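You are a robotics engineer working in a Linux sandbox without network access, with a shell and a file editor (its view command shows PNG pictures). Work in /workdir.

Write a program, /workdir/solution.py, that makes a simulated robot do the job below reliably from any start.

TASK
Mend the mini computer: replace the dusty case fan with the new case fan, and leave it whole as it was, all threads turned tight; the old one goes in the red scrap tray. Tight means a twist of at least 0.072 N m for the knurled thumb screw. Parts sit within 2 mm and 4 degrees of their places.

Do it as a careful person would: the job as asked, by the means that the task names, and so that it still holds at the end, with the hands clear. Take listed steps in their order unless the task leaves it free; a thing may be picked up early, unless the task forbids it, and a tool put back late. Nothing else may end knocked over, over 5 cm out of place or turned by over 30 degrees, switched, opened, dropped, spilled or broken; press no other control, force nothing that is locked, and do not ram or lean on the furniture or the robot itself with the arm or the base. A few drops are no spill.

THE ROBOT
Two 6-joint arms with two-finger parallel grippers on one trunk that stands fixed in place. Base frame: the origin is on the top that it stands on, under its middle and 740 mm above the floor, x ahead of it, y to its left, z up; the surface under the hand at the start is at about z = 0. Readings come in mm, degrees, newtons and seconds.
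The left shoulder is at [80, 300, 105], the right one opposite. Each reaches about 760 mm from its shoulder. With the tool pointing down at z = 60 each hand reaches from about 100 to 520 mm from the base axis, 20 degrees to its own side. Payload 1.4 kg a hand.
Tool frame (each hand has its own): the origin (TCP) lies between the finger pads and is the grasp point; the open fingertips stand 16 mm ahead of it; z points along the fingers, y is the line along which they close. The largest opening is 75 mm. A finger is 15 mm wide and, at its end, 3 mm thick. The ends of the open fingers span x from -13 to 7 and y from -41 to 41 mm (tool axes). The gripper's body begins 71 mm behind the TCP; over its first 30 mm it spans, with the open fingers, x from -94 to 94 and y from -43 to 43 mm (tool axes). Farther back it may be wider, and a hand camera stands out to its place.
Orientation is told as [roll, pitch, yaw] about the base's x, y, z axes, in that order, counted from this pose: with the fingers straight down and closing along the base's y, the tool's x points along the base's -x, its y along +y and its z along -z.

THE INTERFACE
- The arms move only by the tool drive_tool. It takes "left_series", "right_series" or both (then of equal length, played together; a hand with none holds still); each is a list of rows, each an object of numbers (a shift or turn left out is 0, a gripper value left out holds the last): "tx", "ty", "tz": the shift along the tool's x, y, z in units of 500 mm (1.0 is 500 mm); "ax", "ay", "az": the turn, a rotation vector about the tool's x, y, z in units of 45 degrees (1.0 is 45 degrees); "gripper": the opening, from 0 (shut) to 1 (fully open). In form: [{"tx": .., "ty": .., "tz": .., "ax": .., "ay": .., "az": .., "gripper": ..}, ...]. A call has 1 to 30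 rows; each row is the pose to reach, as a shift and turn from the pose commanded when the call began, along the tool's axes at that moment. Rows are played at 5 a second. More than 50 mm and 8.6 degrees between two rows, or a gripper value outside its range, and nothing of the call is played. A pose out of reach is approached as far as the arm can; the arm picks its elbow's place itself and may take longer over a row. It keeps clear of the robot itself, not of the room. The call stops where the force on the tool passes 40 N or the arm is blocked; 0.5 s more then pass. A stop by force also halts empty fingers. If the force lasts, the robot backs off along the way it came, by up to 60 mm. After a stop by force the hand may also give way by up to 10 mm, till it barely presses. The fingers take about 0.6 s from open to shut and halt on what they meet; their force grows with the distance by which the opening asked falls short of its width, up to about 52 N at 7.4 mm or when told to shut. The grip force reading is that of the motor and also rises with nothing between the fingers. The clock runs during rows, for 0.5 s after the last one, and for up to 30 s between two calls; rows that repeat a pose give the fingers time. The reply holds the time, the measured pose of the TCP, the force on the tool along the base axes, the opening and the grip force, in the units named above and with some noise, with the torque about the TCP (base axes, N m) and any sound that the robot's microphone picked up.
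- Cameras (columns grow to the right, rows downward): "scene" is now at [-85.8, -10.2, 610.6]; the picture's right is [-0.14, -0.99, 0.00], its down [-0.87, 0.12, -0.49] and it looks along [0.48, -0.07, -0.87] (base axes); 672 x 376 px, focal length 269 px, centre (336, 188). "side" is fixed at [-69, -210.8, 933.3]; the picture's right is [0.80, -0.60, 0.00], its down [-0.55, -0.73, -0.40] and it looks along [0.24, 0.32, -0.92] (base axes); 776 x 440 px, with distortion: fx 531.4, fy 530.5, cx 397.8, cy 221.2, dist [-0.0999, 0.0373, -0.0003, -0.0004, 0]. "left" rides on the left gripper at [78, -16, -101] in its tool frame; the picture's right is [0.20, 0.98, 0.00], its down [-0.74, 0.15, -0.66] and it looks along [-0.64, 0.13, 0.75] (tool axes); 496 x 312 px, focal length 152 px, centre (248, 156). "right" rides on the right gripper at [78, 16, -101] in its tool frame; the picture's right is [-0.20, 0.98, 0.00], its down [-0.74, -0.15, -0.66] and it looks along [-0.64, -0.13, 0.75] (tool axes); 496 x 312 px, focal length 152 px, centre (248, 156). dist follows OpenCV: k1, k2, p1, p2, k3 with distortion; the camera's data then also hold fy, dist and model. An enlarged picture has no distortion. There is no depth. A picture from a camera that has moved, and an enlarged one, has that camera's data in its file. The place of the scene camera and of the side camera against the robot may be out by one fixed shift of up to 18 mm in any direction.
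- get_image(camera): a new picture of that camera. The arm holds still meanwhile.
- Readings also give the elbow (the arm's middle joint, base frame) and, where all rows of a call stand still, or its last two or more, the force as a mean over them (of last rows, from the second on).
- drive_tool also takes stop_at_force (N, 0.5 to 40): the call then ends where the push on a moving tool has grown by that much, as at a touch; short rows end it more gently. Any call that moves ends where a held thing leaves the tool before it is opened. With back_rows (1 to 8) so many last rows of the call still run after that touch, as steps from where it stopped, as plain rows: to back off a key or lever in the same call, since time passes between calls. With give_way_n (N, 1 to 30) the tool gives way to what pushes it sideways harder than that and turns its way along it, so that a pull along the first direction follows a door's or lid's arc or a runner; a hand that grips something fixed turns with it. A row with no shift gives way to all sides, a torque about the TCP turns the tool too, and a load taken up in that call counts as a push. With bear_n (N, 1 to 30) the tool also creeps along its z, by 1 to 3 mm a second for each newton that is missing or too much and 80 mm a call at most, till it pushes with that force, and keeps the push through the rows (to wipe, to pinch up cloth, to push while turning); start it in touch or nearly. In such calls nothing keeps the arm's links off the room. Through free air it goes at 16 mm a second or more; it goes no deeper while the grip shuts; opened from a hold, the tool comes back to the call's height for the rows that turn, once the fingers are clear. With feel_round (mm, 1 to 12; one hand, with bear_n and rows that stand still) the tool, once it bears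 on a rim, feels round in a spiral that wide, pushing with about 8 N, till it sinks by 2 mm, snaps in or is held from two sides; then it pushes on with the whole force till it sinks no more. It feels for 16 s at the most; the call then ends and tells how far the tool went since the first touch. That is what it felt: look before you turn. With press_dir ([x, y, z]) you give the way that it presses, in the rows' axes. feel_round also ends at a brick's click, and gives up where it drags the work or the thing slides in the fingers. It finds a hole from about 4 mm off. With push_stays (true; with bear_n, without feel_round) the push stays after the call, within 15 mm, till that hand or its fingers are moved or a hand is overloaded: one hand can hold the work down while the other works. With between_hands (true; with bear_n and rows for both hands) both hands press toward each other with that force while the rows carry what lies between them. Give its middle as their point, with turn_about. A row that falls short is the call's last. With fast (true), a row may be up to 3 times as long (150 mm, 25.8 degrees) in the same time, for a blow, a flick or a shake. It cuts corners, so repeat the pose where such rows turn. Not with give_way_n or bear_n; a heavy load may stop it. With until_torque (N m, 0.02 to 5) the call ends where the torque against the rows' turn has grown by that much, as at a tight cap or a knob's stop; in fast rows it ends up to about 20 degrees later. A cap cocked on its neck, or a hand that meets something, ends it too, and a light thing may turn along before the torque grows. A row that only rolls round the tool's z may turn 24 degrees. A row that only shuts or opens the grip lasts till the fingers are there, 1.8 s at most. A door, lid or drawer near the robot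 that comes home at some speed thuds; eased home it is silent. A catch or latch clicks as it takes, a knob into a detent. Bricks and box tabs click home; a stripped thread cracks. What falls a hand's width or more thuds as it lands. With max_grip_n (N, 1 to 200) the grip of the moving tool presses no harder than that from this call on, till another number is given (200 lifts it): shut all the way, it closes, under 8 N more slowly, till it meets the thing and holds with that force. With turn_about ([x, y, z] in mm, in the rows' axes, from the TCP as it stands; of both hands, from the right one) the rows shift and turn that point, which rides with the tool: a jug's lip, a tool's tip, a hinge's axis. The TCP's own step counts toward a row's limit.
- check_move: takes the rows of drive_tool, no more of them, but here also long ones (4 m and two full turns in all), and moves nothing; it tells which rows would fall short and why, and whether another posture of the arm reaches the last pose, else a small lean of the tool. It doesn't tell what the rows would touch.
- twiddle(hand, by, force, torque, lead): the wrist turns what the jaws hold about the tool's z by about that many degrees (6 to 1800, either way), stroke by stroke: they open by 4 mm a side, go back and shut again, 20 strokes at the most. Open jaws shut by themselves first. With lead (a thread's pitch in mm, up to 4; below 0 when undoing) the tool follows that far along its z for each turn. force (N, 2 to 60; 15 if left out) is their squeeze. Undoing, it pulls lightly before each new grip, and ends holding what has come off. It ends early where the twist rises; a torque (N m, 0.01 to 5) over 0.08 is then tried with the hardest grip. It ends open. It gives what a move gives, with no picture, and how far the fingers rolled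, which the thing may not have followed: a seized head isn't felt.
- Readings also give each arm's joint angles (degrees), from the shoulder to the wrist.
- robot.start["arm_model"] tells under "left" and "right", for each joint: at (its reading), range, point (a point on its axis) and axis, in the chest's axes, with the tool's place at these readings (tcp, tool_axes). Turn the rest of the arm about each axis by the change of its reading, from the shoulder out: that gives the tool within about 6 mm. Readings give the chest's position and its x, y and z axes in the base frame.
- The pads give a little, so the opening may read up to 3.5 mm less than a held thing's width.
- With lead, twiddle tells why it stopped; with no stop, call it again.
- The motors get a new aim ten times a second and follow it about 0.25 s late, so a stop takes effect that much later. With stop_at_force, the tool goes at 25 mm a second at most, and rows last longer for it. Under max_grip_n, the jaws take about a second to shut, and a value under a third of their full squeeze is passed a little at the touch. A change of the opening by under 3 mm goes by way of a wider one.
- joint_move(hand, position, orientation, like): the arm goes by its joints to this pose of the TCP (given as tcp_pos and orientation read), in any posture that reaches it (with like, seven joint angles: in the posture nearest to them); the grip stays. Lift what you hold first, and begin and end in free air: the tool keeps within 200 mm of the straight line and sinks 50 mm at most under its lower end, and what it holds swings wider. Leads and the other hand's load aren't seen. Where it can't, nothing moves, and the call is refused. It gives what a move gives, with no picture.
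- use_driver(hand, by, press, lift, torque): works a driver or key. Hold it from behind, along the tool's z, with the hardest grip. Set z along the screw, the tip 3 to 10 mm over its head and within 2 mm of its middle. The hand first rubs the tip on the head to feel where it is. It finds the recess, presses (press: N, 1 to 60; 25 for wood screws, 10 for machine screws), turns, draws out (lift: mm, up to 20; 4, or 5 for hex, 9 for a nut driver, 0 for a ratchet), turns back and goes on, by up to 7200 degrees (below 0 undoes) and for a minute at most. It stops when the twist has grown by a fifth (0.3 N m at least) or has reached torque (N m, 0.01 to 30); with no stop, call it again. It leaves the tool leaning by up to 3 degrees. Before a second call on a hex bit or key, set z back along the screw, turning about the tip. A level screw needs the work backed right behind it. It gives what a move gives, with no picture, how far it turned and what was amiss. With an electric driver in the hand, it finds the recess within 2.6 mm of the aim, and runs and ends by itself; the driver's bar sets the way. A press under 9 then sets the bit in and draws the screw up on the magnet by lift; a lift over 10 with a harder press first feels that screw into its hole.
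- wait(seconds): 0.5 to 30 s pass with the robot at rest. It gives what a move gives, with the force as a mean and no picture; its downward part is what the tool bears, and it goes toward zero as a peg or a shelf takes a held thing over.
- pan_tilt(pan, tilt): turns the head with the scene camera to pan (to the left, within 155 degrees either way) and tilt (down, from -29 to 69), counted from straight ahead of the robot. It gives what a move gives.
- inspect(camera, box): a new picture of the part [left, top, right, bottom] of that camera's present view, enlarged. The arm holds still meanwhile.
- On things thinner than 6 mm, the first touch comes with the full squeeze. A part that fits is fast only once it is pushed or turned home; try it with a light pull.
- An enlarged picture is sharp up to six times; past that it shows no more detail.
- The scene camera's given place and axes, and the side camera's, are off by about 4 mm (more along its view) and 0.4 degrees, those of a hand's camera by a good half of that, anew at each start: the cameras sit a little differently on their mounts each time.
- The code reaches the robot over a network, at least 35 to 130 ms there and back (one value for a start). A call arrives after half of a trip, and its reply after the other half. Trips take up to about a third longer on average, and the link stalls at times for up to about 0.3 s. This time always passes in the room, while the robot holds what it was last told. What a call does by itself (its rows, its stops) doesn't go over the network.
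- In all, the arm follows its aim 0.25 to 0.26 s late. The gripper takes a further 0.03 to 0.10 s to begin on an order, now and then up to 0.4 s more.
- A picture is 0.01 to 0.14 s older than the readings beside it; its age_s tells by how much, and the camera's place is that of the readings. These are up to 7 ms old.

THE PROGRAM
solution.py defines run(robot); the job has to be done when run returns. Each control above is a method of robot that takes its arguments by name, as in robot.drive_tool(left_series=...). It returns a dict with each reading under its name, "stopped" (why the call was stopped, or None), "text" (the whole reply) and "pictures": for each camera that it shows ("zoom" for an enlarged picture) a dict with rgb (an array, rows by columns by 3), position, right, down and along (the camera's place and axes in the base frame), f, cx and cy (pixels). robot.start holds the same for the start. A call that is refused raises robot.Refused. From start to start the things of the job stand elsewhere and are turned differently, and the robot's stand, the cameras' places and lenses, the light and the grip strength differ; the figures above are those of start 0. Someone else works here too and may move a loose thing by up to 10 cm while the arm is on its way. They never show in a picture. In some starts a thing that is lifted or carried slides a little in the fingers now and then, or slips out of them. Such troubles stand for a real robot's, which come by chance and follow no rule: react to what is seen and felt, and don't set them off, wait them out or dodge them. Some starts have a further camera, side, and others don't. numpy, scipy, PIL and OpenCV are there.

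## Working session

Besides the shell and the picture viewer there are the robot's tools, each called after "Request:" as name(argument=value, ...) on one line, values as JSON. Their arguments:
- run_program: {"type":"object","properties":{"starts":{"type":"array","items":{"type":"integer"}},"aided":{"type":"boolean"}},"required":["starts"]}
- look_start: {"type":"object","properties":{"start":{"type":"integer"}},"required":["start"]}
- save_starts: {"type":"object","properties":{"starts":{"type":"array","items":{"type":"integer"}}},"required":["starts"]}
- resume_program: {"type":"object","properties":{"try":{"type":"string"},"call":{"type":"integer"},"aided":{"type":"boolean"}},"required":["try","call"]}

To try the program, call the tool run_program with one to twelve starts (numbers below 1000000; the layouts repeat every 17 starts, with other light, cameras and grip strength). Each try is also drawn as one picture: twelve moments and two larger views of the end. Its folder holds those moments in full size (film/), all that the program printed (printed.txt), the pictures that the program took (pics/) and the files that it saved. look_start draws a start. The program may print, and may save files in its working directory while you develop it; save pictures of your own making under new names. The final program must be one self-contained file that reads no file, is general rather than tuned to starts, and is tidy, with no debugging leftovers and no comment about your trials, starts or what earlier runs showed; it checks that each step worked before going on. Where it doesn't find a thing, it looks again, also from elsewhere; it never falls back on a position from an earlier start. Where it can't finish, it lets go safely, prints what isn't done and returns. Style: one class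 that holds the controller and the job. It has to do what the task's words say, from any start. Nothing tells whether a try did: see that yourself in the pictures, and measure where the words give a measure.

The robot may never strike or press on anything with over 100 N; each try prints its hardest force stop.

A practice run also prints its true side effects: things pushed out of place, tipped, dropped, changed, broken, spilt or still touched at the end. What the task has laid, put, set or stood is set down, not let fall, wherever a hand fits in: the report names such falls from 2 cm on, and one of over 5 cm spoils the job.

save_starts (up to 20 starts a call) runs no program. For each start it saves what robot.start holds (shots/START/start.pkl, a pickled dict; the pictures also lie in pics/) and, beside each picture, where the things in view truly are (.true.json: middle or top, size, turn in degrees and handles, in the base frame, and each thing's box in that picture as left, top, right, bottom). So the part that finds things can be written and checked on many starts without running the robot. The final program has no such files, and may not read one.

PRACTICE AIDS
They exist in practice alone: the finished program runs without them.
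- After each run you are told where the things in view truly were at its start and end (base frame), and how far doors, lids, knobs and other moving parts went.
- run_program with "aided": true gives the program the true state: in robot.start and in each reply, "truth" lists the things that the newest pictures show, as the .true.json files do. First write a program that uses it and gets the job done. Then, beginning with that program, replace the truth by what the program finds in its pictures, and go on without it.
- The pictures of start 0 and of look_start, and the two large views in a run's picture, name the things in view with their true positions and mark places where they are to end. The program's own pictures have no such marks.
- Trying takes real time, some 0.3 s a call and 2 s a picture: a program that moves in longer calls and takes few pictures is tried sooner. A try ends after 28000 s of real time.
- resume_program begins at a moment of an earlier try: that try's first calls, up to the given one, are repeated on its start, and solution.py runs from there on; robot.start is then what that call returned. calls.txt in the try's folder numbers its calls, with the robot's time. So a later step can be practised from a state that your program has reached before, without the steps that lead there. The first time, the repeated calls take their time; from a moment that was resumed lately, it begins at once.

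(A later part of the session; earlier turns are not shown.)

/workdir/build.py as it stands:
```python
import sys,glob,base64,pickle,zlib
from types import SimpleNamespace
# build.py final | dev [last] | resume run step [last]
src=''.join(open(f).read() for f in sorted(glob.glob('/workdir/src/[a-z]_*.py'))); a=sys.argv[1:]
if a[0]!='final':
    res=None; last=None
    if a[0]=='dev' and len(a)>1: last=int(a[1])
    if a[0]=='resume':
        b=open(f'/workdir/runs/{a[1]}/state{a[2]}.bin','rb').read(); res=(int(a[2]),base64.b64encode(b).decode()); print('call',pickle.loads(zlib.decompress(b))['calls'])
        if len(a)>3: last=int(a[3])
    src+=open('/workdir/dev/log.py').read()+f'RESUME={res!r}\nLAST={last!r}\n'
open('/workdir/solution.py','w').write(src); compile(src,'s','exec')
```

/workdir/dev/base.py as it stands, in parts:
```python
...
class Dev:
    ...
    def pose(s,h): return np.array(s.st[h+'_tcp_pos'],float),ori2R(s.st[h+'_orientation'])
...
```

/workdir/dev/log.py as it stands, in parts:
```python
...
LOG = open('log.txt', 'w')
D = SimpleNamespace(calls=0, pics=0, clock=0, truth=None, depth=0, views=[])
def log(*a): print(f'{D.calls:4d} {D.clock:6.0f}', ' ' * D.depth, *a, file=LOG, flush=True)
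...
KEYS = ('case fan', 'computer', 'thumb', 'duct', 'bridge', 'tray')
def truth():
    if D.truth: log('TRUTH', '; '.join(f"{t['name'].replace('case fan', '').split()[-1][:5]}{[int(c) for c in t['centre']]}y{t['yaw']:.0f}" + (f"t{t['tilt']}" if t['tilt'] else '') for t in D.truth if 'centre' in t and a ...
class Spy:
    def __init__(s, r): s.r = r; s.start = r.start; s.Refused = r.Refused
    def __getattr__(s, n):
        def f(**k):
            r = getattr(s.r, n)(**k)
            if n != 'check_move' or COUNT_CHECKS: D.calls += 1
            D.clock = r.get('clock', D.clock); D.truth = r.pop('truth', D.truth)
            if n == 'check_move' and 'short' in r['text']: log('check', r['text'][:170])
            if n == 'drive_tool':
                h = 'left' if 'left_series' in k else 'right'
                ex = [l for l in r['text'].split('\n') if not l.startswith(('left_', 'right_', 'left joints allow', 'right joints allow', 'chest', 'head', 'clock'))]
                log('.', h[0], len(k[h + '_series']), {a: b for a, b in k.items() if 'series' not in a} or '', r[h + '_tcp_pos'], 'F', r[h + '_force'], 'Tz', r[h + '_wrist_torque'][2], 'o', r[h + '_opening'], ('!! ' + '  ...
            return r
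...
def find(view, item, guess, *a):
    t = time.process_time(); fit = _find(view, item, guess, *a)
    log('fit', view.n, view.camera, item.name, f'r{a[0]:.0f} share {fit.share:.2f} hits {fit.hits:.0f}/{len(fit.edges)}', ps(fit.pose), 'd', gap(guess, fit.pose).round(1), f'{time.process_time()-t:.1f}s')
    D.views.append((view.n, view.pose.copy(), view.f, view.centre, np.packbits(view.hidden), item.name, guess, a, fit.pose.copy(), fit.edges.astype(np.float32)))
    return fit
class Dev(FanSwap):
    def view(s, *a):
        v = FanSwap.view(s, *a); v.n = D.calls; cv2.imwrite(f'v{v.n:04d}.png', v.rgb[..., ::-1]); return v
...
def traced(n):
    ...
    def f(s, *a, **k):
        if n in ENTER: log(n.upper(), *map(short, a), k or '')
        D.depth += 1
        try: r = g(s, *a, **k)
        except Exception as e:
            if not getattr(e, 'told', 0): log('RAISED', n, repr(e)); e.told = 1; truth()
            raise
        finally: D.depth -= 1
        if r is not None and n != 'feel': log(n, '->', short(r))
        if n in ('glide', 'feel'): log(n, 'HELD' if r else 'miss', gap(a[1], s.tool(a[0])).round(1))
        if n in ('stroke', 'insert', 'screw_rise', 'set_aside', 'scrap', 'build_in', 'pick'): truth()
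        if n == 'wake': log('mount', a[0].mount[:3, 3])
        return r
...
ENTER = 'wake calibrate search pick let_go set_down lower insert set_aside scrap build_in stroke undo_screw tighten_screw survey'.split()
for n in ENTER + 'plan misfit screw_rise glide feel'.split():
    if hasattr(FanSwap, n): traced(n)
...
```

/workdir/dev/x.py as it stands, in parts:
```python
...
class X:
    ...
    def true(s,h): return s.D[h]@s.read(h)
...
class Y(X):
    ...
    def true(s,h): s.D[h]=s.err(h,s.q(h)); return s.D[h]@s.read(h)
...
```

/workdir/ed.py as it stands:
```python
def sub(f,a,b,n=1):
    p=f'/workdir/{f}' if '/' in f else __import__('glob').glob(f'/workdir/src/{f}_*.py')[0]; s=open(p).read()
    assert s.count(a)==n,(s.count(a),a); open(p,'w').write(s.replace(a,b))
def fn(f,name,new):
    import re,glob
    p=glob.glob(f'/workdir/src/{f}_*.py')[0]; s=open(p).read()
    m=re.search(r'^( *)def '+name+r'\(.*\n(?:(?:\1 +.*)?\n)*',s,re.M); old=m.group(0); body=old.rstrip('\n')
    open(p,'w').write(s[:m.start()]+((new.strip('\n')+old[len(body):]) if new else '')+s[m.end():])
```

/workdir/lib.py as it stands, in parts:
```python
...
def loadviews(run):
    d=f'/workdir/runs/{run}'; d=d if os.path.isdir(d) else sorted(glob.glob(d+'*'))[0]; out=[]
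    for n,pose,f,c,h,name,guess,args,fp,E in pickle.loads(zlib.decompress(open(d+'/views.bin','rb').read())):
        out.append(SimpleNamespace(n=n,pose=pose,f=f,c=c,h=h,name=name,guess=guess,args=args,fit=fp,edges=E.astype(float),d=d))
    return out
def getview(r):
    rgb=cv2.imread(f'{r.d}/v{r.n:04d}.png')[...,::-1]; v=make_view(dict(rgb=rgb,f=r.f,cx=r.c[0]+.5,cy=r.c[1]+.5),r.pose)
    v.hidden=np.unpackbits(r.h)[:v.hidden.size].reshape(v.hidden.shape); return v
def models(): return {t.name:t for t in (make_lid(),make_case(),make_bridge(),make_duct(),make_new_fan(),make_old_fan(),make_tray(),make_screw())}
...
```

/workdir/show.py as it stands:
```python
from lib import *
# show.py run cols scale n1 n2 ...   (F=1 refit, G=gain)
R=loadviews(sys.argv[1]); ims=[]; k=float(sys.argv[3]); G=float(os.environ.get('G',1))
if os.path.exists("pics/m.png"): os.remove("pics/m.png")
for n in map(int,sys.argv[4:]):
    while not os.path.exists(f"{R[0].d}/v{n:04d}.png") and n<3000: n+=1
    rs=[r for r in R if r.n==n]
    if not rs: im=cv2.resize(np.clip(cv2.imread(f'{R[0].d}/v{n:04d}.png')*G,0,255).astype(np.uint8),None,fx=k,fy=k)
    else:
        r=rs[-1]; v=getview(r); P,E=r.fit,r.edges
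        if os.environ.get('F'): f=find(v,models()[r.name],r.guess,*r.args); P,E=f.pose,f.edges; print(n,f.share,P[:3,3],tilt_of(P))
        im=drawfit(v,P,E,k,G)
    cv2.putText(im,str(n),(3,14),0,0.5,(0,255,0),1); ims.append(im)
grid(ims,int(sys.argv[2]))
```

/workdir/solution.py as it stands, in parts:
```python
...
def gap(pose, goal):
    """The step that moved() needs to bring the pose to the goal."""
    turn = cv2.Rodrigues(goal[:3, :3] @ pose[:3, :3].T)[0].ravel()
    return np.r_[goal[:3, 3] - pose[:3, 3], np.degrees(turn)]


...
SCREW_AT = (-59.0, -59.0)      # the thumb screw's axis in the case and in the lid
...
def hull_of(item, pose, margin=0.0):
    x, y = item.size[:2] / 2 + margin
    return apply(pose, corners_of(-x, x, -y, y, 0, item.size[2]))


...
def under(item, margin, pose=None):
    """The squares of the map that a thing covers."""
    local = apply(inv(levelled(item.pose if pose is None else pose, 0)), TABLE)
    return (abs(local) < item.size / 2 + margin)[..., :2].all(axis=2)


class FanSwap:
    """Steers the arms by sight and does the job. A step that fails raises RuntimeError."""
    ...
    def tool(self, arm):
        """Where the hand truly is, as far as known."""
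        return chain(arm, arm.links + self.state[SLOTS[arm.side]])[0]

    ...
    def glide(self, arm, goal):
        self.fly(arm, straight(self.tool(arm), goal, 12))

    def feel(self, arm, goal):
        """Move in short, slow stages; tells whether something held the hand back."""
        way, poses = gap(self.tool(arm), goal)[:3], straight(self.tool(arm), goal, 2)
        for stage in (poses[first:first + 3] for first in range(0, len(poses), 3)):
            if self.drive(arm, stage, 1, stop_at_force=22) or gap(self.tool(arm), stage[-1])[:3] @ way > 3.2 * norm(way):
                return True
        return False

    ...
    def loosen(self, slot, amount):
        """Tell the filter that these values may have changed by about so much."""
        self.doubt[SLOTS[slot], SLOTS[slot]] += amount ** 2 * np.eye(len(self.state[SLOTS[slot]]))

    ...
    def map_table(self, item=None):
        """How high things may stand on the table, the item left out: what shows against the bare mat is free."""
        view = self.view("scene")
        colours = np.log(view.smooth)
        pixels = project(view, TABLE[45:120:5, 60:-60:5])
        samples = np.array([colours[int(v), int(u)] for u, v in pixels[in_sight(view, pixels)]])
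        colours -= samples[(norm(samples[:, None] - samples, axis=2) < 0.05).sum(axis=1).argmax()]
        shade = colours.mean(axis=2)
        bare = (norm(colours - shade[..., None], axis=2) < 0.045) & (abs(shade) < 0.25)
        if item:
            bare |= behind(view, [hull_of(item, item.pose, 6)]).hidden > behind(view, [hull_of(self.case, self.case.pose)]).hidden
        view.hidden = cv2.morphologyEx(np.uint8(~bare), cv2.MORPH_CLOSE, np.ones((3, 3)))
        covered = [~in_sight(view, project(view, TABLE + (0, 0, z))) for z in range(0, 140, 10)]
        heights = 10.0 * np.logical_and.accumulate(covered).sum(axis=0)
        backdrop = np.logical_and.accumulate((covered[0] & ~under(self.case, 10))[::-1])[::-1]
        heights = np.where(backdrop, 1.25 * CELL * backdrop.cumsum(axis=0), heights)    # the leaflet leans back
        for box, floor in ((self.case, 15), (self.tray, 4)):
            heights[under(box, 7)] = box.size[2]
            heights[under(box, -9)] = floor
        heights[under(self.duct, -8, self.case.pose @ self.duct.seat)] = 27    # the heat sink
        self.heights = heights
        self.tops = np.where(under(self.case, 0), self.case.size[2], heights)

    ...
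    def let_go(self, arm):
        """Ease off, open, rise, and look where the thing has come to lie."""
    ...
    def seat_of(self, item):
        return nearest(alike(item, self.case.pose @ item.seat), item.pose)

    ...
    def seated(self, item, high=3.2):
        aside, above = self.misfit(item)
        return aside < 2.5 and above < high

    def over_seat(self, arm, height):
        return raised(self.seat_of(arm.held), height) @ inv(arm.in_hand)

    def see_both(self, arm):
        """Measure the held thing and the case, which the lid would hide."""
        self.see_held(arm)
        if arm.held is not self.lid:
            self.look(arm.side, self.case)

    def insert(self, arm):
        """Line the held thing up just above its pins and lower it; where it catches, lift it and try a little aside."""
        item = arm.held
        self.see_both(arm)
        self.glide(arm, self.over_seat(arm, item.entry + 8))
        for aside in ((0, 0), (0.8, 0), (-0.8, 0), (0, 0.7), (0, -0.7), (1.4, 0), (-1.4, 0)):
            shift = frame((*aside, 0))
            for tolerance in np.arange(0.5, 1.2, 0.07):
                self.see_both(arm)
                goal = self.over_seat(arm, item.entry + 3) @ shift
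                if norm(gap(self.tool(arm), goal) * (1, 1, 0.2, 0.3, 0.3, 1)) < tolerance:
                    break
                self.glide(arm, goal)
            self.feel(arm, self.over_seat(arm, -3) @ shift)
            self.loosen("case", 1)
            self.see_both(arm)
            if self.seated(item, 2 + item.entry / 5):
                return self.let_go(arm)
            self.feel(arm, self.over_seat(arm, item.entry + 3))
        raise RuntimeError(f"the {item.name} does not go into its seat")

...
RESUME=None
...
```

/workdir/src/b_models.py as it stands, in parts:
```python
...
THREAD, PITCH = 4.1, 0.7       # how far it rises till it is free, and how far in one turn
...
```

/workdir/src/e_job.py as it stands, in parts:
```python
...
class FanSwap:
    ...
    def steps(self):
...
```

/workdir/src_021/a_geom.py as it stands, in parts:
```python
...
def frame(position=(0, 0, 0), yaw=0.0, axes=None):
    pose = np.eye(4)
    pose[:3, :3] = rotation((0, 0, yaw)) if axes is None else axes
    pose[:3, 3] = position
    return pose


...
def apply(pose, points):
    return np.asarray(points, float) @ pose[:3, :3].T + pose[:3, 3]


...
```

```bash
cd /workdir && cat > bias.py <<'E'
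from lib import *
M=models(); lid,screw=M['lid'],M['thumb screw']
import re
for run in sys.argv[1:]:
    R=loadviews(run); steps={int(l.split('STEP')[1].split()[0]):int(l.split()[0]) for l in open(R[0].d+'/log.txt') if 'STEP' in l}
    print(run)
    for r in R:
        st=max(k for k,c in steps.items() if c<=r.n)
        if r.name!='lid' or r.pose[2,3]>400 or st not in (0,2,9): continue
        v=getview(r); place=r.fit@inv(lid.seat)@screw.seat
        rise=0
        if st==2 and r.fit[2,3]>45 and r.fit[2,3]<56: rise=THREAD
        place=place@frame((0,0,rise))
        f=find(v,screw,place,4,0,0.01,0.01); g=find(v,screw,place,4,0,3,0.01)
        eye=apply(inv(place),v.pose[:3,3])
        print(' ',st,r.n,'z%.0f'%r.fit[2,3],'f%.0f'%v.f,'eye',eye.round(),'%.2f'%f.share,apply(inv(place),f.pose[:3,3]),'%.2f'%g.share,apply(inv(place),g.pose[:3,3]))
E
python3 bias.py 024_start9 024_start13 024_start14 024_start4
```

```text
024_start9
  0 20 z57 f234 eye [-30. 139. 176.] 0.00 [ 0. -0.  0.] 0.00 [ 0. -0.  0.]
  0 21 z57 f229 eye [-30. 139. 176.] 0.00 [0. 0. 0.] 0.00 [0. 0. 0.]
  0 23 z53 f267 eye [ 61. 119. 166.] 0.97 [ 0.34 -0.38  0.  ] 0.98 [-0.11 -1.28 -1.08]
  0 26 z50 f264 eye [ -1.  41. 169.] 0.00 [ 0.  0. -0.] 0.00 [ 0.  0. -0.]
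  0 28 z51 f366 eye [-64. 185. 201.] 0.00 [0. 0. 0.] 0.00 [0. 0. 0.]
  0 33 z64 f230 eye [-12. -54. 179.] 0.98 [-0.13 -0.3   0.03] 0.98 [-0.14 -0.35  0.18]
  0 35 z52 f273 eye [  6.  53. 167.] 0.83 [ 0.1   0.01 -0.  ] 0.88 [ 0.1  -0.68 -1.79]
  0 38 z56 f257 eye [ 71. -21. 163.] 0.98 [ 0.09 -0.16  0.  ] 0.98 [-0.4  -0.04 -0.99]
  0 40 z52 f381 eye [-47. -95. 200.] 0.98 [-0.05  0.06 -0.  ] 0.99 [-0.28 -0.42  0.9 ]
  2 189 z51 f255 eye [-21.  73. 154.] 0.74 [ 0.03 -0.49  0.  ] 0.83 [ 0.23 -1.53 -1.79]
  2 191 z51 f250 eye [-16.  73. 139.] 0.59 [-0.17 -0.58 -0.  ] 0.60 [ 0.86 -2.92 -3.4 ]
  2 193 z51 f250 eye [-18.  74. 140.] 0.58 [-0.04 -0.58  0.  ] 0.81 [ 1.67 -7.44 -9.35]
  2 200 z61 f240 eye [-16.  73. 130.] 0.57 [ 0.14 -0.96  0.01] 0.81 [ 1.49 -7.92 -8.52]
  2 203 z27 f241 eye [-11.  74. 135.] 0.74 [ 0.22 -0.87 -0.01] 0.78 [ 0.44 -1.69 -1.19]
  9 583 z-2 f297 eye [-21.  76. 208.] 0.76 [-5.37 -0.35 -0.17] 0.77 [-5.34 -0.74 -1.08]
  9 585 z-2 f251 eye [-16.  72. 144.] 0.62 [-5.21 -0.58 -0.16] 0.61 [-5.31  0.81  1.91]
  9 592 z10 f241 eye [-16.  74. 130.] 0.80 [-0.54 -0.24 -0.02] 0.81 [-0.45 -0.5  -0.39]
  9 595 z153 f240 eye [-16.  74. 130.] 0.86 [-0.47 -0.28  0.06] 0.84 [-0.6   0.14  0.69]
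  9 597 z65 f240 eye [-16.  74. 130.] 0.82 [-0.5  -0.39  0.  ] 0.80 [-0.65  0.08  0.7 ]
  9 599 z62 f240 eye [-16.  73. 130.] 0.82 [-0.41 -0.35 -0.  ] 0.81 [-0.55  0.1   0.67]
  9 603 z52 f240 eye [-15.  73. 131.] 0.28 [4.08 4.31 0.05] 0.28 [ 4.14  3.98 -0.5 ]
024_start13
  0 23 z59 f259 eye [-35. 197. 182.] 0.00 [0. 0. 0.] 0.00 [0. 0. 0.]
  0 24 z59 f221 eye [-36. 197. 182.] 0.00 [0. 0. 0.] 0.00 [0. 0. 0.]
  0 26 z54 f252 eye [ 49. 166. 165.] 0.00 [ 0. -0.  0.] 0.00 [ 0. -0.  0.]
  0 29 z51 f240 eye [-10.  92. 168.] 0.00 [0. 0. 0.] 0.00 [0. 0. 0.]
  0 31 z51 f459 eye [-62. 245. 202.] 0.00 [0. 0. 0.] 0.00 [0. 0. 0.]
  0 36 z56 f236 eye [-30. -15. 178.] 0.86 [ 0.03 -0.3   0.01] 0.97 [ 0.62  0.11 -3.9 ]
  0 38 z50 f264 eye [  3.  78. 166.] 0.91 [ 0.02 -0.14 -0.  ] 0.94 [ 0.01 -1.25 -2.05]
  0 41 z54 f263 eye [ 68.  -8. 163.] 0.96 [ 0.08 -0.08  0.  ] 0.98 [-0.69 -0.   -1.64]
  0 43 z52 f364 eye [-68. -64. 199.] 0.98 [-0.03 -0.11  0.  ] 0.98 [ 0.04 -0.05 -0.18]
  2 184 z52 f255 eye [-18.  72. 153.] 0.74 [ 0.17 -0.57  0.  ] 0.79 [ 0.52 -1.52 -1.73]
  2 186 z52 f250 eye [-19.  71. 139.] 0.82 [ 0.23 -0.63  0.  ] 0.82 [ 0.24 -0.66 -0.05]
  2 193 z62 f238 eye [-19.  72. 131.] 0.84 [-0.41 -0.98  0.  ] 0.84 [-0.41 -0.97  0.03]
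  2 197 z29 f239 eye [-19.  72. 131.] 0.88 [-0.39 -0.87  0.  ] 0.89 [-0.26 -1.2  -0.51]
  9 589 z-1 f297 eye [-22.  67. 209.] 0.95 [ 0.5  -0.83 -0.01] 0.96 [ 0.71 -1.48 -1.78]
  9 591 z-1 f249 eye [-19.  72. 145.] 0.93 [ 0.5  -1.39 -0.02] 0.96 [ 0.32 -0.79  0.99]
  9 598 z8 f237 eye [-20.  72. 129.] 0.90 [-0.11 -0.38 -0.01] 0.90 [-0.11 -0.39 -0.02]
  9 601 z111 f237 eye [-14.  72. 136.] 0.87 [-0.02 -0.36  0.  ] 0.87 [-0.09 -0.13  0.38]
  9 603 z67 f237 eye [-14.  72. 136.] 0.88 [ 0.   -0.41 -0.  ] 0.88 [-0.02 -0.33  0.12]
  9 605 z62 f237 eye [-14.  72. 136.] 0.88 [-0.04 -0.4  -0.  ] 0.88 [-0.02 -0.46 -0.1 ]
  9 609 z51 f237 eye [-14.  72. 137.] 0.31 [ 1.03 -0.68 -0.  ] 0.31 [ 1.04 -0.79 -0.21]
024_start14
  0 25 z63 f238 eye [-12. 160. 182.] 0.00 [0. 0. 0.] 0.00 [0. 0. 0.]
  0 26 z63 f232 eye [-12. 161. 182.] 0.00 [0. 0. 0.] 0.00 [0. 0. 0.]
  0 28 z56 f259 eye [ 79. 128. 166.] 0.96 [ 0.35 -0.6  -0.01] 0.97 [0.78 0.12 0.81]
  0 31 z49 f276 eye [ 10.  54. 171.] 0.00 [-0.  0.  0.] 0.00 [-0.  0.  0.]
  0 33 z52 f376 eye [-30. 215. 202.] 0.00 [0. 0. 0.] 0.00 [0. 0. 0.]
  0 38 z54 f234 eye [-39. -34. 173.] 0.96 [-0.27 -0.58 -0.03] 0.97 [-0.55 -0.85  1.15]
  0 40 z52 f266 eye [ -5.  60. 163.] 0.89 [ 0.09 -0.04  0.  ] 0.90 [ 0.12 -0.22 -0.42]
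  0 43 z54 f261 eye [ 63. -12. 164.] 0.95 [ 0.15 -0.19  0.  ] 0.96 [ 0.18 -0.19  0.07]
  0 45 z51 f399 eye [-59. -94. 201.] 0.94 [-0.1  -0.08 -0.  ] 0.97 [-0.75 -1.09  1.93]
  2 194 z54 f254 eye [-20.  76. 148.] 0.90 [ 0.28 -0.25  0.  ] 0.90 [ 0.22 -0.06  0.35]
  2 196 z53 f250 eye [-19.  76. 139.] 0.79 [ 0.33 -0.24  0.  ] 0.79 [0.12 0.39 1.03]
  2 198 z53 f252 eye [-18.  77. 142.] 0.80 [ 0.31 -0.24  0.  ] 0.80 [0.1  0.53 1.27]
  2 205 z61 f238 eye [-19.  77. 130.] 0.84 [ 0.34 -0.4   0.  ] 0.88 [-0.05  0.83  1.82]
  2 209 z30 f239 eye [-19.  77. 130.] 0.90 [ 0.37 -0.22 -0.  ] 0.94 [0.   0.95 1.69]
  9 592 z-3 f293 eye [-20.  73. 211.] 0.78 [-5.47 -0.85 -0.08] 0.79 [-5.45 -1.31 -1.21]
  9 594 z-2 f251 eye [-18.  76. 145.] 0.49 [-5.03 -1.19 -0.07] 0.52 [-5.31  0.49  2.13]
  9 601 z8 f238 eye [-18.  76. 130.] 0.89 [-0.32 -0.03 -0.  ] 0.91 [-0.6   0.89  1.37]
  9 604 z152 f239 eye [-18.  76. 130.] 0.85 [ 0.02 -0.15  0.02] 0.89 [-0.53  1.43  2.25]
  9 606 z68 f238 eye [-18.  76. 129.] 0.92 [-0.38  0.91  0.02] 0.90 [-0.58  1.54  0.98]
  9 608 z63 f238 eye [-18.  76. 130.] 0.90 [-0.48  0.79  0.01] 0.90 [-0.61  1.32  0.82]
  9 610 z62 f238 eye [-18.  76. 130.] 0.88 [-0.67  0.52  0.01] 0.89 [-0.93  1.41  1.38]
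  9 612 z63 f239 eye [-18.  76. 130.] 0.88 [-0.51  0.69  0.01] 0.88 [-0.73  1.35  1.02]
  9 614 z61 f238 eye [-18.  76. 131.] 0.88 [-0.46 -0.12  0.  ] 0.92 [-0.83  1.1   1.9 ]
  9 618 z51 f239 eye [-17.  76. 131.] 0.58 [ 1.57 -4.04 -0.01] 0.90 [0.23 0.74 5.6 ]
024_start4
  0 26 z56 f234 eye [-35. 132. 175.] 0.08 [ 0.08 -0.    0.  ] 0.08 [ 0.07 -0.    0.01]
  0 27 z56 f229 eye [-35. 133. 175.] 0.25 [ 0.15 -0.22 -0.  ] 0.25 [ 0.13 -0.18  0.1 ]
  0 29 z53 f270 eye [ 57. 118. 163.] 0.96 [ 0.12 -0.47 -0.  ] 0.96 [0.36 0.03 0.6 ]
  0 32 z51 f263 eye [  6.  37. 163.] 0.00 [0. 0. 0.] 0.00 [0. 0. 0.]
  0 34 z51 f356 eye [-60. 185. 199.] 0.00 [0. 0. 0.] 0.00 [0. 0. 0.]
  0 39 z56 f229 eye [-34. -51. 177.] 0.96 [-0.46 -0.43 -0.  ] 0.99 [-0.93 -1.16  2.24]
  0 41 z51 f269 eye [ -3.  49. 165.] 0.84 [-0.17 -0.05 -0.  ] 0.85 [-0.15 -0.18 -0.42]
  0 44 z54 f256 eye [ 60. -24. 164.] 0.94 [ 0.05 -0.36  0.  ] 0.95 [ 0.59 -0.53  1.29]
  0 46 z52 f415 eye [ -63. -103.  201.] 0.89 [-0.25 -0.08 -0.  ] 0.95 [-1.19 -1.65  2.8 ]
  2 195 z54 f252 eye [-24.  70. 148.] 0.82 [ 0.32 -0.37  0.  ] 0.83 [ 0.41 -0.79 -0.64]
  2 197 z53 f249 eye [-23.  72. 140.] 0.78 [ 0.41 -0.32  0.  ] 0.78 [ 0.36 -0.23  0.16]
  2 204 z62 f237 eye [-22.  73. 130.] 0.76 [-0.22 -0.76  0.  ] 0.76 [-0.41  0.14  1.28]
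  2 208 z29 f237 eye [-22.  73. 130.] 0.86 [ 0.1 -0.4  0. ] 0.94 [-0.33  0.94  2.07]
  9 613 z-3 f292 eye [-22.  71. 211.] 0.59 [-0.62 -5.31 -0.08] 0.59 [-0.74 -4.71  1.23]
  9 615 z-3 f249 eye [-22.  72. 146.] 0.50 [-0.65 -5.15 -0.08] 0.51 [-0.96 -3.15  2.89]
  9 622 z7 f238 eye [-22.  74. 130.] 0.90 [0.08 0.08 0.  ] 0.95 [-0.26  1.11  1.58]
  9 625 z150 f238 eye [-22.  74. 130.] 0.79 [-0.19 -0.1   0.03] 0.81 [-0.29  0.32  0.72]
  9 627 z67 f238 eye [-22.  74. 130.] 0.80 [-0.2   0.08  0.  ] 0.81 [-0.42  0.89  1.29]
  9 629 z62 f238 eye [-22.  74. 130.] 0.79 [-0.17 -0.12 -0.  ] 0.80 [-0.38  0.75  1.35]
  9 631 z62 f238 eye [-22.  74. 130.] 0.74 [-0.19 -0.13 -0.  ] 0.76 [-0.43  0.77  1.44]
  9 633 z62 f238 eye [-22.  74. 130.] 0.79 [-0.19 -0.08 -0.  ] 0.79 [-0.45  0.84  1.45]
  9 637 z51 f238 eye [-22.  74. 130.] 0.69 [ 0.95 -4.12 -0.  ] 0.71 [ 0.04 -1.77  2.85]
```

```bash
cd /workdir && cat > e1.py <<'E'
from ed import *
sub('e',"~under(self.case, 10))","~under(self.case, 7))")
sub('e','''    def insert(self, arm):''','''    def see_screw(self, arm):
        """How far the thumb screw is from where it should hang in the held lid; not a number if it has tipped."""
        place = self.tool(arm) @ arm.in_hand @ inv(self.lid.seat) @ self.screw.seat
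        fit = find(self.view(arm.side, hull_of(self.screw, place, 25)), self.screw, place, 8, 0, 3, 0.01)
        return gap(place, fit.pose)[:3] * (1 if fit.share > 0.5 else np.nan)

    def screw_enters(self, arm, shift):
        """Lower the lid in stages, to notice a screw that misses its hole before it is pushed out of the lid."""
        hanging = self.see_screw(arm)
        for height in (4, 2):
            self.feel(arm, self.over_seat(arm, height) @ shift)
            if not norm(self.see_screw(arm) - hanging - (0, 0, THREAD - height)) < 2.7:
                return False
        return True

    def insert(self, arm):''')
sub('e','''            self.feel(arm, self.over_seat(arm, -3) @ shift)
            self.loosen("case", 1)
            self.see_both(arm)
            if self.seated(item, 2 + item.entry / 5):
                return self.let_go(arm)
''','''            if item is not self.lid or self.screw_enters(arm, shift):
                self.feel(arm, self.over_seat(arm, -3) @ shift)
                self.loosen("case", 1)
                self.see_both(arm)
                if self.seated(item, 2 + item.entry / 5):
                    return self.let_go(arm)
''')
sub('dev/log.py',"'plan misfit screw_rise glide feel'","'plan misfit screw_rise glide feel see_screw screw_enters'")
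sub('dev/log.py',"'build_in', 'pick'): truth()","'build_in', 'pick', 'see_screw'): truth()")
E
python3 e1.py; python3 - <<'E'
import json,glob
f=sorted(glob.glob('/workdir/shots/0/**/*scene*.true.json',recursive=True))[0]
d=json.load(open(f)); 
for t in (d if isinstance(d,list) else d.get('things',d)): print(str(t)[:250])
E
cat > dev/exp_screw.py <<'E'

def insert(self, arm):
    item = arm.held; rng = np.random.default_rng(1)
    self.see_both(arm)
    self.glide(arm, self.over_seat(arm, item.entry + 8))
    for aside in ((0, 0), (0.8, 0), (-0.8, 0), (0, 0.8), (0, -0.8), (1.6, 0), (-1.6, 0), (0, 1.6), (0, -1.6), (0, 0)):
        shift = frame((*aside, 0))
        for tolerance in np.arange(0.5, 1.2, 0.07):
            self.see_both(arm)
            goal = self.over_seat(arm, item.entry + 3) @ shift
            if norm(gap(self.tool(arm), goal) * (1, 1, 0.2, 0.3, 0.3, 1)) < tolerance: break
            self.glide(arm, goal)
        h0 = None
        for h in (11, 7, 5, 4, 3, 2):
            if h < 11: self.feel(arm, self.over_seat(arm, h) @ shift)
            d = self.see_screw(arm)
            if h0 is None: h0 = d
            tip = apply(inv(self.seat_of(item)) @ self.tool(arm) @ arm.in_hand, (*SCREW_AT, 0)) - (*SCREW_AT, 0)
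            T = {t['name']: t for t in D.truth}
            log('EXP', aside, h, 'tip', tip, 'd', d if h == 11 else d - h0, [(t['centre'], t['tilt']) for n, t in T.items() if 'thumb' in n or 'lid' in n])
            if not norm(d - h0 - (0, 0, max(0, THREAD - h))) < 3.5: break
        self.feel(arm, self.over_seat(arm, item.entry + 3))
    return FanSwap.insert(self, arm)
Dev.insert = insert
E
python3 build.py resume 024_start9 9 10 && cat dev/exp_screw.py >> solution.py
```

```text
{'name': 'new case fan', 'centre': [181.0, 214.0, 5.0], 'size': [50.0, 50.0, 10.0], 'yaw': 88.0, 'tilt': 0, 'foot_top_z': [0.0, 10.0], 'box': [219, 210, 243, 233]}
{'name': 'mini computer lid', 'centre': [265.0, 30.0, 63.0], 'size': [150.0, 150.0, 21.0], 'yaw': -90.0, 'tilt': 0, 'foot_top_z': [52.0, 73.0], 'box': [271, 143, 338, 203]}
{'name': 'knurled thumb screw', 'centre': [206.0, -29.0, 63.0], 'size': [17.0, 17.0, 26.0], 'yaw': -90.0, 'tilt': 0, 'foot_top_z': [50.0, 76.0], 'box': [327, 183, 334, 191]}
{'name': 'scrap', 'top': [240.0, -170.0, 4.0], 'size': [114.0, 94.0], 'yaw': -90.0}
{'name': 'green cross screwdriver', 'centre': [381.0, 385.0, 70.0], 'size': [21.0, 21.0, 128.0], 'yaw': -90.0, 'tilt': 1, 'foot_top_z': [6.0, 134.0], 'box': [158, 141, 167, 156]}
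{'name': 'netbook blower', 'centre': [288.0, 380.0, 4.0], 'size': [72.0, 56.0, 8.0], 'yaw': -90.0, 'tilt': 0, 'foot_top_z': [0.0, 8.0], 'box': [152, 180, 183, 201]}
{'name': 'silver cross screw', 'centre': [200.0, 351.0, 18.0], 'size': [7.0, 7.0, 12.0], 'yaw': -90.0, 'tilt': 0, 'foot_top_z': [12.0, 24.0]}
{'name': 'screwdriver foot', 'centre': [380.0, 385.0, 20.0], 'size': [60.0, 60.0, 39.0], 'yaw': -90.0, 'tilt': 0, 'foot_top_z': [0.0, 39.0], 'box': [160, 151, 184, 172]}
{'name': 'silver cross screw', 'centre': [200.0, 379.0, 18.0], 'size': [7.0, 7.0, 12.0], 'yaw': -90.0, 'tilt': 0, 'foot_top_z': [12.0, 24.0]}
{'name': 'screw rail', 'centre': [200.0, 365.0, 9.0], 'size': [116.0, 40.0, 18.0], 'yaw': -90.0, 'tilt': 0, 'foot_top_z': [0.0, 18.0], 'box': [145, 212, 195, 231]}
{'name': 'silver cross screw', 'centre': [200.0, 407.0, 18.0], 'size': [7.0, 7.0, 12.0], 'yaw': -90.0, 'tilt': 0, 'foot_top_z': [12.0, 24.0]}
{'name': 'flat netbook battery', 'centre': [290.0, 492.0, 17.0], 'size': [228.0, 66.0, 10.0], 'yaw': 0.0, 'tilt': 0, 'foot_top_z': [12.0, 22.0], 'box': [110, 155, 142, 210]}
{'name': 'battery rest', 'centre': [290.0, 485.0, 6.0], 'size': [132.0, 40.0, 12.0], 'yaw': 0.0, 'tilt': 0, 'foot_top_z': [0.0, 12.0]}
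{'name': 'red scrap tray', 'centre': [240.0, -170.0, 15.0], 'size': [120.0, 100.0, 30.0], 'yaw': -90.0, 'tilt': 0, 'foot_top_z': [0.0, 30.0], 'box': [358, 158, 413, 201]}
{'name': 'leaflet', 'centre': [476.0, 68.0, 133.0], 'size': [420.0, 193.0, 265.0], 'yaw': -91.0, 'tilt': 0, 'foot_top_z': [0.0, 265.0], 'box': [170, 16, 363, 157]}
{'name': 'mini computer', 'centre': [265.0, 30.0, 29.0], 'size': [150.0, 150.0, 58.0], 'yaw': -90.0, 'tilt': 0, 'foot_top_z': [0.0, 58.0], 'box': [274, 195, 338, 212]}
call 558
```

Request:
resume_program(try="024_start9", call=558, aided=true)

```text
start 9: the program crashed; ended at 862 s after 0 calls; force stops 0; side effects: none; picture: runs/025_start9/film.png
truly, at the start (base frame, mm): new case fan middle [204.0, 158.0, 5.0], turned -32.0 degrees; mini computer lid middle [265.0, 30.0, 63.0], turned -90.0 degrees; knurled thumb screw middle [206.0, -29.0, 63.0], turned -90.0 degrees; scrap top [240.0, -170.0, 4.0], turned -90.0 degrees; green cross screwdriver middle [381.0, 385.0, 70.0], turned -90.0 degrees; screwdriver foot middle [380.0, 385.0, 20.0], turned -90.0 degrees; netbook blower middle [288.0, 380.0, 4.0], turned -90.0 degrees; red scrap tray middle [240.0, -170.0, 15.0], turned -90.0 degrees; screw rail middle [200.0, 365.0, 9.0], turned -90.0 degrees; flat netbook battery middle [290.0, 492.0, 17.0], turned 0.0 degrees; battery rest middle [290.0, 485.0, 6.0], turned 0.0 degrees; leaflet middle [466.0, -4.0, 133.0], turned -86.0 degrees; mini computer middle [265.0, 30.0, 29.0], turned -90.0 degrees; black pack lid middle [345.0, -660.0, 14.0], turned -90.0 degrees; nickel contact plate middle [167.0, -590.0, 15.0], turned -90.0 degrees; green guard board middle [222.0, -650.0, 15.0], turned -90.0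 degrees
truly, at the end (base frame, mm): new case fan middle [243.0, 42.0, 25.0], turned 0.0 degrees; orange air duct middle [273.0, 42.0, 35.0], turned -90.0 degrees; blue drive bridge middle [253.0, 29.0, 49.0], turned -90.0 degrees; mini computer lid middle [300.0, -335.0, 11.0], turned -89.0 degrees; knurled thumb screw middle [241.0, -395.0, 13.0], turned 95.0 degrees; dusty case fan middle [242.0, -170.0, 9.0], turned -90.0 degrees; scrap top [240.0, -170.0, 4.0], turned -90.0 degrees; mini computer middle [265.0, 30.0, 29.0], turned -90.0 degrees; nickel contact plate middle [167.0, -590.0, 15.0], turned -90.0 degrees; nickel contact plate middle [167.0, -630.0, 15.0], turned -90.0 degrees; leaflet middle [466.0, -4.0, 133.0], turned -86.0 degrees; red scrap tray middle [240.0, -170.0, 15.0], turned -90.0 degrees; slotted parts block middle [182.0, -650.0, 7.0], turned -90.0 degrees; nickel contact plate middle [167.0, -670.0, 15.0], turned -90.0 degrees; green guard board middle [222.0, -650.0, 15.0], turned -90.0 degrees; black pack lid middle [345.0, -660.0, 14.0], turned -90.0 degrees
Traceback (most recent call last):
  File "solution.py", line 1253, in run
    job = Dev(Spy(robot)); first = 0
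  File "solution.py", line 531, in __init__
    self.arms = {side: make_arm(robot.start, side) for side in ("left", "right")}
                       ~~~~~~~~^^^^^^^^^^^^^^^^^^^
  File "solution.py", line 420, in make_arm
    mount=inv(read_pose(start, side)) @ make_view(start["pictures"][side]).pose,
                                                  ~~~~~~~~~~~~~~~~~^^^^^^
KeyError: 'left'
```

```bash
cd /workdir && cat > e1.py <<'E'
from ed import *
sub('dev/log.py',"    job = Dev(Spy(robot)); first = 0\n","""    if RESUME: robot.start = {**robot.start, 'pictures': {k: dict(rgb=np.zeros((9, 9, 3), np.uint8), position=(0, 0, 0), right=(1, 0, 0), down=(0, 1, 0), along=(0, 0, 1), f=1, cx=1, cy=1) for k in ('left', 'right', 'scene')}}
    job = Dev(Spy(robot)); first = 0
""")
sub('dev/log.py',"            if n == 'check_move' and 'short'","""            for t in D.truth or []:
                if 'centre' in t and not any(k in t['name'] for k in KEYS + ('silver', 'nickel')):
                    was = D.others.setdefault(t['name'], t['centre'])
                    if norm(np.subtract(was, t['centre'])) > 1.5: log('MOVED', t['name'], was, t['centre']); D.others[t['name']] = t['centre']
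            if n == 'check_move' and 'short'""")
sub('dev/log.py',"depth=0, views=[])","depth=0, views=[], others={})")
sub('dev/log.py',"s.Refused = r.Refused\n","s.Refused = r.Refused; D.others = {t['name']: t['centre'] for t in r.start.get('truth') or [] if 'centre' in t}\n")
E
python3 e1.py; python3 build.py resume 024_start9 9 10 && cat dev/exp_screw.py >> solution.py
```

```text
call 558
```

Request:
resume_program(try="024_start9", call=558, aided=true)

```text
start 9: the program ran to its end; ended at 1165 s after 322 calls; force stops 0; side effects: none; picture: runs/026_start9/film.png
truly, at the start (base frame, mm): new case fan middle [204.0, 158.0, 5.0], turned -32.0 degrees; mini computer lid middle [265.0, 30.0, 63.0], turned -90.0 degrees; knurled thumb screw middle [206.0, -29.0, 63.0], turned -90.0 degrees; scrap top [240.0, -170.0, 4.0], turned -90.0 degrees; green cross screwdriver middle [381.0, 385.0, 70.0], turned -90.0 degrees; screwdriver foot middle [380.0, 385.0, 20.0], turned -90.0 degrees; netbook blower middle [288.0, 380.0, 4.0], turned -90.0 degrees; red scrap tray middle [240.0, -170.0, 15.0], turned -90.0 degrees; screw rail middle [200.0, 365.0, 9.0], turned -90.0 degrees; flat netbook battery middle [290.0, 492.0, 17.0], turned 0.0 degrees; battery rest middle [290.0, 485.0, 6.0], turned 0.0 degrees; leaflet middle [466.0, -4.0, 133.0], turned -86.0 degrees; mini computer middle [265.0, 30.0, 29.0], turned -90.0 degrees; black pack lid middle [345.0, -660.0, 14.0], turned -90.0 degrees; nickel contact plate middle [167.0, -590.0, 15.0], turned -90.0 degrees; green guard board middle [222.0, -650.0, 15.0], turned -90.0 degrees
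truly, at the end (base frame, mm): new case fan middle [244.0, 42.0, 25.0], turned 0.0 degrees; orange air duct middle [273.0, 42.0, 35.0], turned -89.0 degrees; blue drive bridge middle [254.0, 29.0, 49.0], turned -89.0 degrees; mini computer lid middle [265.0, 29.0, 63.0], turned -90.0 degrees; knurled thumb screw middle [207.0, -36.0, 69.0], turned 111.0 degrees; dusty case fan middle [242.0, -170.0, 9.0], turned -90.0 degrees; scrap top [240.0, -170.0, 4.0], turned -90.0 degrees; mini computer middle [265.0, 29.0, 29.0], turned -89.0 degrees; leaflet middle [466.0, -4.0, 133.0], turned -86.0 degrees; red scrap tray middle [240.0, -170.0, 15.0], turned -90.0 degrees; flat netbook battery middle [290.0, 492.0, 17.0], turned 0.0 degrees; screw rail middle [200.0, 365.0, 9.0], turned -90.0 degrees; netbook blower middle [288.0, 380.0, 4.0], turned -90.0 degrees; blue netbook middle [285.0, 700.0, 13.0], turned -90.0 degrees; green cross screwdriver middle [381.0, 385.0, 70.0], turned -90.0 degrees; screwdriver foot middle [380.0, 385.0, 20.0], turned -90.0 degrees
Trouble: the lid does not go into its seat.
Trouble: no hand can take the lid to its place.
Trouble: no hand can take the lid to its place.
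Trouble: no hand can take the lid to its place.
Trouble: no hand can take the lid to its place.
Trouble: no hand can take the lid to its place.
Trouble: no hand can take the lid to its place.
Trouble: no hand can take the lid to its place.
Trouble: no hand can take the lid to its place.
Trouble: no hand can take the lid to its place.
Trouble: no hand can take the lid to its place.
Trouble: no hand can take the lid to its place.
Trouble: no hand can take the lid to its place.
Trouble: no hand can take the lid to its place.
Trouble: no hand can take the lid to its place.
Trouble: no hand can take the lid to its place.
Not done: fit the lid.
```

```bash
cd /workdir && grep EXP runs/026_start9/log.txt | sed -E 's/ +/ /g; s/\.0,/,/g' | cut -c1-170 | head -70
```

```text
 608 928 EXP (0, 0) 11 tip [-0.31 -0.46 11.55] d [-0.46 0.21 1.01] [([266, 30, 74.0], 1), ([206, -29, 75.0], 1)]
 610 930 EXP (0, 0) 7 tip [ 0.1 -1.39 7.57] d [ 0.01 -0.02 -0.04] [([266, 29, 70.0], 1), ([207, -30, 71.0], 1)]
 612 931 EXP (0, 0) 5 tip [-0.42 0.07 5.59] d [0.74 4.49 0.72] [([265, 31, 67.0], 1), ([207, -27, 70.0], 19)]
 617 935 EXP (0.8, 0) 11 tip [-1.31 0.59 10.53] d [-0.01 -0.22 1.02] [([265, 31, 73.0], 1), ([206, -29, 74.0], 1)]
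 619 936 EXP (0.8, 0) 7 tip [-0.82 0.41 7.07] d [ 0.01 -0.06 -0.08] [([265, 31, 70.0], 0), ([207, -29, 71.0], 0)]
 621 938 EXP (0.8, 0) 5 tip [-0.12 0.41 6.84] d [-0.13 -0.02 -0.02] [([265, 31, 70.0], 0), ([207, -29, 71.0], 0)]
 623 939 EXP (0.8, 0) 4 tip [-0.48 -0.12 5.66] d [-0.2 -0.07 -0.21] [([265, 31, 69.0], 1), ([207, -29, 70.0], 1)]
 625 940 EXP (0.8, 0) 3 tip [-0.31 -0.35 3.17] d [-0.38 -0.29 -0.65] [([265, 30, 66.0], 1), ([206, -29, 67.0], 0)]
 627 942 EXP (0.8, 0) 2 tip [-0.48 0.16 3.24] d [-0.39 -0.41 -0.43] [([266, 30, 66.0], 1), ([206, -29, 67.0], 0)]
 643 956 EXP (-0.8, 0) 11 tip [ 1. -0.09 10.56] d [-0.98 -0.14 1.11] [([267, 31, 73.0], 1), ([207, -29, 74.0], 1)]
 645 957 EXP (-0.8, 0) 7 tip [ 0.36 -0.54 6.28] d [ 0.01 0.04 -0.06] [([267, 31, 69.0], 0), ([207, -29, 70.0], 0)]
 647 958 EXP (-0.8, 0) 5 tip [-0.29 -0.44 4.53] d [-0.08 -0.39 -0.31] [([267, 31, 67.0], 0), ([207, -29, 68.0], 0)]
 649 960 EXP (-0.8, 0) 4 tip [ 0.27 -0.17 4.57] d [-0.14 -0.54 -0.49] [([267, 31, 68.0], 1), ([207, -29, 69.0], 0)]
 651 961 EXP (-0.8, 0) 3 tip [-0.14 -0.82 3.81] d [-0.02 -0.72 -1.2 ] [([266, 30, 66.0], 1), ([206, -30, 67.0], 0)]
 653 962 EXP (-0.8, 0) 2 tip [-0.53 -1.86 2.14] d [ 0.9 -0.33 -0.31] [([265, 30, 65.0], 1), ([206, -30, 67.0], 0)]
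 665 972 EXP (0, 0.8) 11 tip [ 0.13 0.11 10.83] d [-0.95 -0.72 0.24] [([267, 32, 74.0], 0), ([207, -28, 74.0], 0)]
 667 974 EXP (0, 0.8) 7 tip [-1.49 -0.1 6.37] d [ 0.39 -0.57 1.26] [([265, 31, 68.0], 1), ([206, -29, 71.0], 0)]
 669 975 EXP (0, 0.8) 5 tip [-1.58 -1.13 5.07] d [ 1.49 -6.06 -1.4 ] [([265, 30, 66.0], 1), ([207, -31, 71.0], 13)]
 675 979 EXP (0, -0.8) 11 tip [-0.19 -0.73 10.64] d [-0.09 -0.78 0.04] [([266, 31, 73.0], 0), ([207, -29, 74.0], 0)]
 677 981 EXP (0, -0.8) 7 tip [ 0.17 -0.26 6.79] d [0.31 2.45 3. ] [([267, 31, 69.0], 0), ([208, -28, 71.0], 5)]
 684 986 EXP (1.6, 0) 11 tip [-1.43 -0.12 10.94] d [ 0.15 -0.9 -0.01] [([265, 31, 74.0], 0), ([207, -28, 74.0], 0)]
 686 988 EXP (1.6, 0) 7 tip [-2.39 0.24 7.55] d [0.32 0.59 0.82] [([265, 32, 70.0], 0), ([206, -28, 71.0], 1)]
 688 990 EXP (1.6, 0) 5 tip [-1.12 0.16 6.76] d [-0.68 -0.24 1.19] [([265, 32, 69.0], 0), ([206, -28, 71.0], 0)]
 690 991 EXP (1.6, 0) 4 tip [-2.06 -1.02 4.55] d [ 0.09 -7.94 -3.86] [([264, 31, 67.0], 0), ([206, -30, 71.0], 11)]
 704 1003 EXP (-1.6, 0) 11 tip [ 1.48 0.78 10.83] d [ 0.06 0.34 -0.1 ] [([268, 32, 73.0], 0), ([209, -27, 74.0], 0)]
 706 1005 EXP (-1.6, 0) 7 tip [ 0.74 -0.13 5.33] d [-0.16 -0.49 2.22] [([268, 31, 68.0], 0), ([208, -27, 71.0], 0)]
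 708 1006 EXP (-1.6, 0) 5 tip [2.13 1.09 5.44] d [ 4.14 3.19 -0.49] [([269, 33, 69.0], 0), ([211, -24, 71.0], 20)]
 717 1014 EXP (0, 1.6) 11 tip [ 0.33 1.88 10.58] d [ 0.34 0.16 -0.2 ] [([267, 33, 74.0], 0), ([209, -25, 74.0], 0)]
 719 1015 EXP (0, 1.6) 7 tip [0.15 1.23 6.08] d [-0.04 -0.11 1.5 ] [([267, 33, 69.0], 0), ([208, -26, 71.0], 0)]
 721 1016 EXP (0, 1.6) 5 tip [-0.81 1.6 5.57] d [ 0.36 -0.24 1.86] [([267, 33, 68.0], 0), ([208, -26, 71.0], 0)]
 723 1018 EXP (0, 1.6) 4 tip [-0.78 1.84 5.36] d [ 0.38 -0.24 1.99] [([267, 33, 68.0], 0), ([208, -26, 71.0], 0)]
 725 1019 EXP (0, 1.6) 3 tip [-1.28 2.18 5.02] d [-5.38 1.67 1.16] [([266, 34, 68.0], 0), ([205, -25, 71.0], 21)]
 733 1025 EXP (0, -1.6) 11 tip [ 0.58 -1.84 11.68] d [-0.47 0.76 0.19] [([267, 30, 75.0], 0), ([208, -28, 75.0], 0)]
 735 1027 EXP (0, -1.6) 7 tip [ 0.65 -0.81 4.44] d [nan nan nan] [([268, 31, 68.0], 1), ([207, -30, 70.0], 31)]
 745 1036 EXP (0, 0) 11 tip [ 0.23 0.56 11.05] d [nan nan nan] [([267, 32, 74.0], 0), ([206, -30, 76.0], 28)]
```

```bash
cd /workdir && G=1.6 python3 show.py 026_start9/ 3 0.9 608 612 653 669 725 735 745 750 760 && V=1 W=170 ./L 026_start9/ 726 746 | grep -v "learn\|TRUTH\|EXP"
```

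```text
 726 1020 . r 4 {'stop_at_force': 22} [263.1,46.4,100.3] F [-1.2,-1.3,-4.5] Tz -0.03 o 47.6 
 727 1021 . r 2 {'stop_at_force': 22} [262.4,46.3,102.2] F [-0.6,-1.3,-4.1] Tz -0.06 o 47.6 
 727 1021 feel miss [0.6 0.8 -0.8 -0.1 -0.1 0.]
 728 1021 fit 728 right lid r6 share 0.95 hits 387/648 (256.3,26.8,62.1 y-1.1 t0.4) d [0. 0. 0. 0.1 -0.1 0.] 0.2s
 729 1023 . r 5 [261.5,42.3,101.4] F [6.7,7.6,-0.4] Tz 0.01 o 47.6 
 729 1023 glide miss [-0.7 -1.4 -1.3 -0.4 0.2 0.]
 730 1023 fit 730 right lid r6 share 0.93 hits 375/648 (254.8,22.9,61.6 y-1.1 t0.9) d [-0. 0. -0. 0. 0. 0.] 0.3s
 731 1025 . r 5 [263.0,44.0,104.0] F [6.5,6.9,1.0] Tz -0.02 o 47.6 
 731 1025 glide miss [0.5 -0.1 1. 0.1 -0.2 0.]
 732 1025 fit 732 right lid r6 share 0.94 hits 383/648 (256.2,24.2,63.8 y-1.2 t0.4) d [0. -0.1 -0. -0. -0. -0.] 0.3s
 733 1025 fit 733 right thumb screw r8 share 0.91 hits 43/48 (195.6,-32.8,62.3 y-1.2 t0.4) d [-0.5 0.8 0.2 0. -0. 0.] 0.1s
 733 1025 see_screw -> [-0.47 0.76 0.19]
 734 1027 . r 4 {'stop_at_force': 22} [262.3,45.4,96.1] F [-2.5,-1.6,-1.8] Tz -0.01 o 47.6 
 734 1027 feel miss [0.6 0.7 -2.2 0.3 -0.2 -0.]
 735 1027 fit 735 right thumb screw r8 share 0.38 hits 18/48 (192.9,-32.0,55.4 y-1.2 t0.2) d [-3.2 0.5 0.5 0. 0. 0.] 0.1s
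 735 1027 see_screw -> [nan nan nan]
 736 1029 . r 4 {'stop_at_force': 22} [260.8,47.1,99.8] F [-2.0,-4.3,-2.4] Tz 0.0 o 47.6 
 737 1030 . r 2 {'stop_at_force': 22} [261.2,47.5,102.1] F [-5.7,-7.5,-2.9] Tz 0.03 o 47.6 
 737 1030 feel miss [0.7 1. -0.5 0.4 -0.3 -0.]
 738 1030 fit 738 right lid r6 share 0.95 hits 385/648 (256.5,27.3,62.4 y-1.2 t0.2) d [0. -0. -0. -0. -0. 0.] 0.3s
 739 1032 . r 5 [261.1,47.5,102.2] F [-5.5,-6.5,-3.5] Tz 0.0 o 47.6 
 739 1032 glide miss [0.7 1. -0.5 0.4 -0.3 0.]
 740 1032 fit 740 right lid r6 share 0.95 hits 384/648 (256.5,27.3,62.4 y-1.2 t0.2) d [0. 0.1 0. -0. -0. 0.] 0.3s
 741 1034 . r 5 [262.0,46.5,102.3] F [-6.2,-6.7,-4.4] Tz 0.03 o 47.6 
 741 1034 glide miss [0.4 0.8 -0.1 0. -0. 0.]
 742 1034 fit 742 right lid r6 share 0.95 hits 384/648 (256.1,26.8,62.8 y-1.2 t0.4) d [-0. -0. 0. 0. 0. -0.] 0.3s
 743 1036 . r 5 [262.0,46.4,102.7] F [-1.5,-1.5,-3.5] Tz 0.05 o 47.6 
 743 1036 glide miss [0.3 0.7 -0. -0. 0. -0.]
 744 1036 fit 744 right lid r6 share 0.95 hits 383/648 (256.0,26.6,62.8 y-1.2 t0.5) d [-0. -0. 0. -0. 0. 0.] 0.3s
 745 1036 fit 745 right thumb screw r8 share 0.37 hits 18/48 (192.0,-31.1,64.0 y-1.2 t0.5) d [-3.7 0. 2.5 0. 0. 0.] 0.1s
 745 1036 see_screw -> [nan nan nan]
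 746 1037 . r 2 {'stop_at_force': 22} [262.0,46.6,102.8] F [5.4,5.8,0.9] Tz 0.02 o 47.6 
 746 1037 feel miss [0.2 0.5 -0.1 -0. 0. -0.]
```

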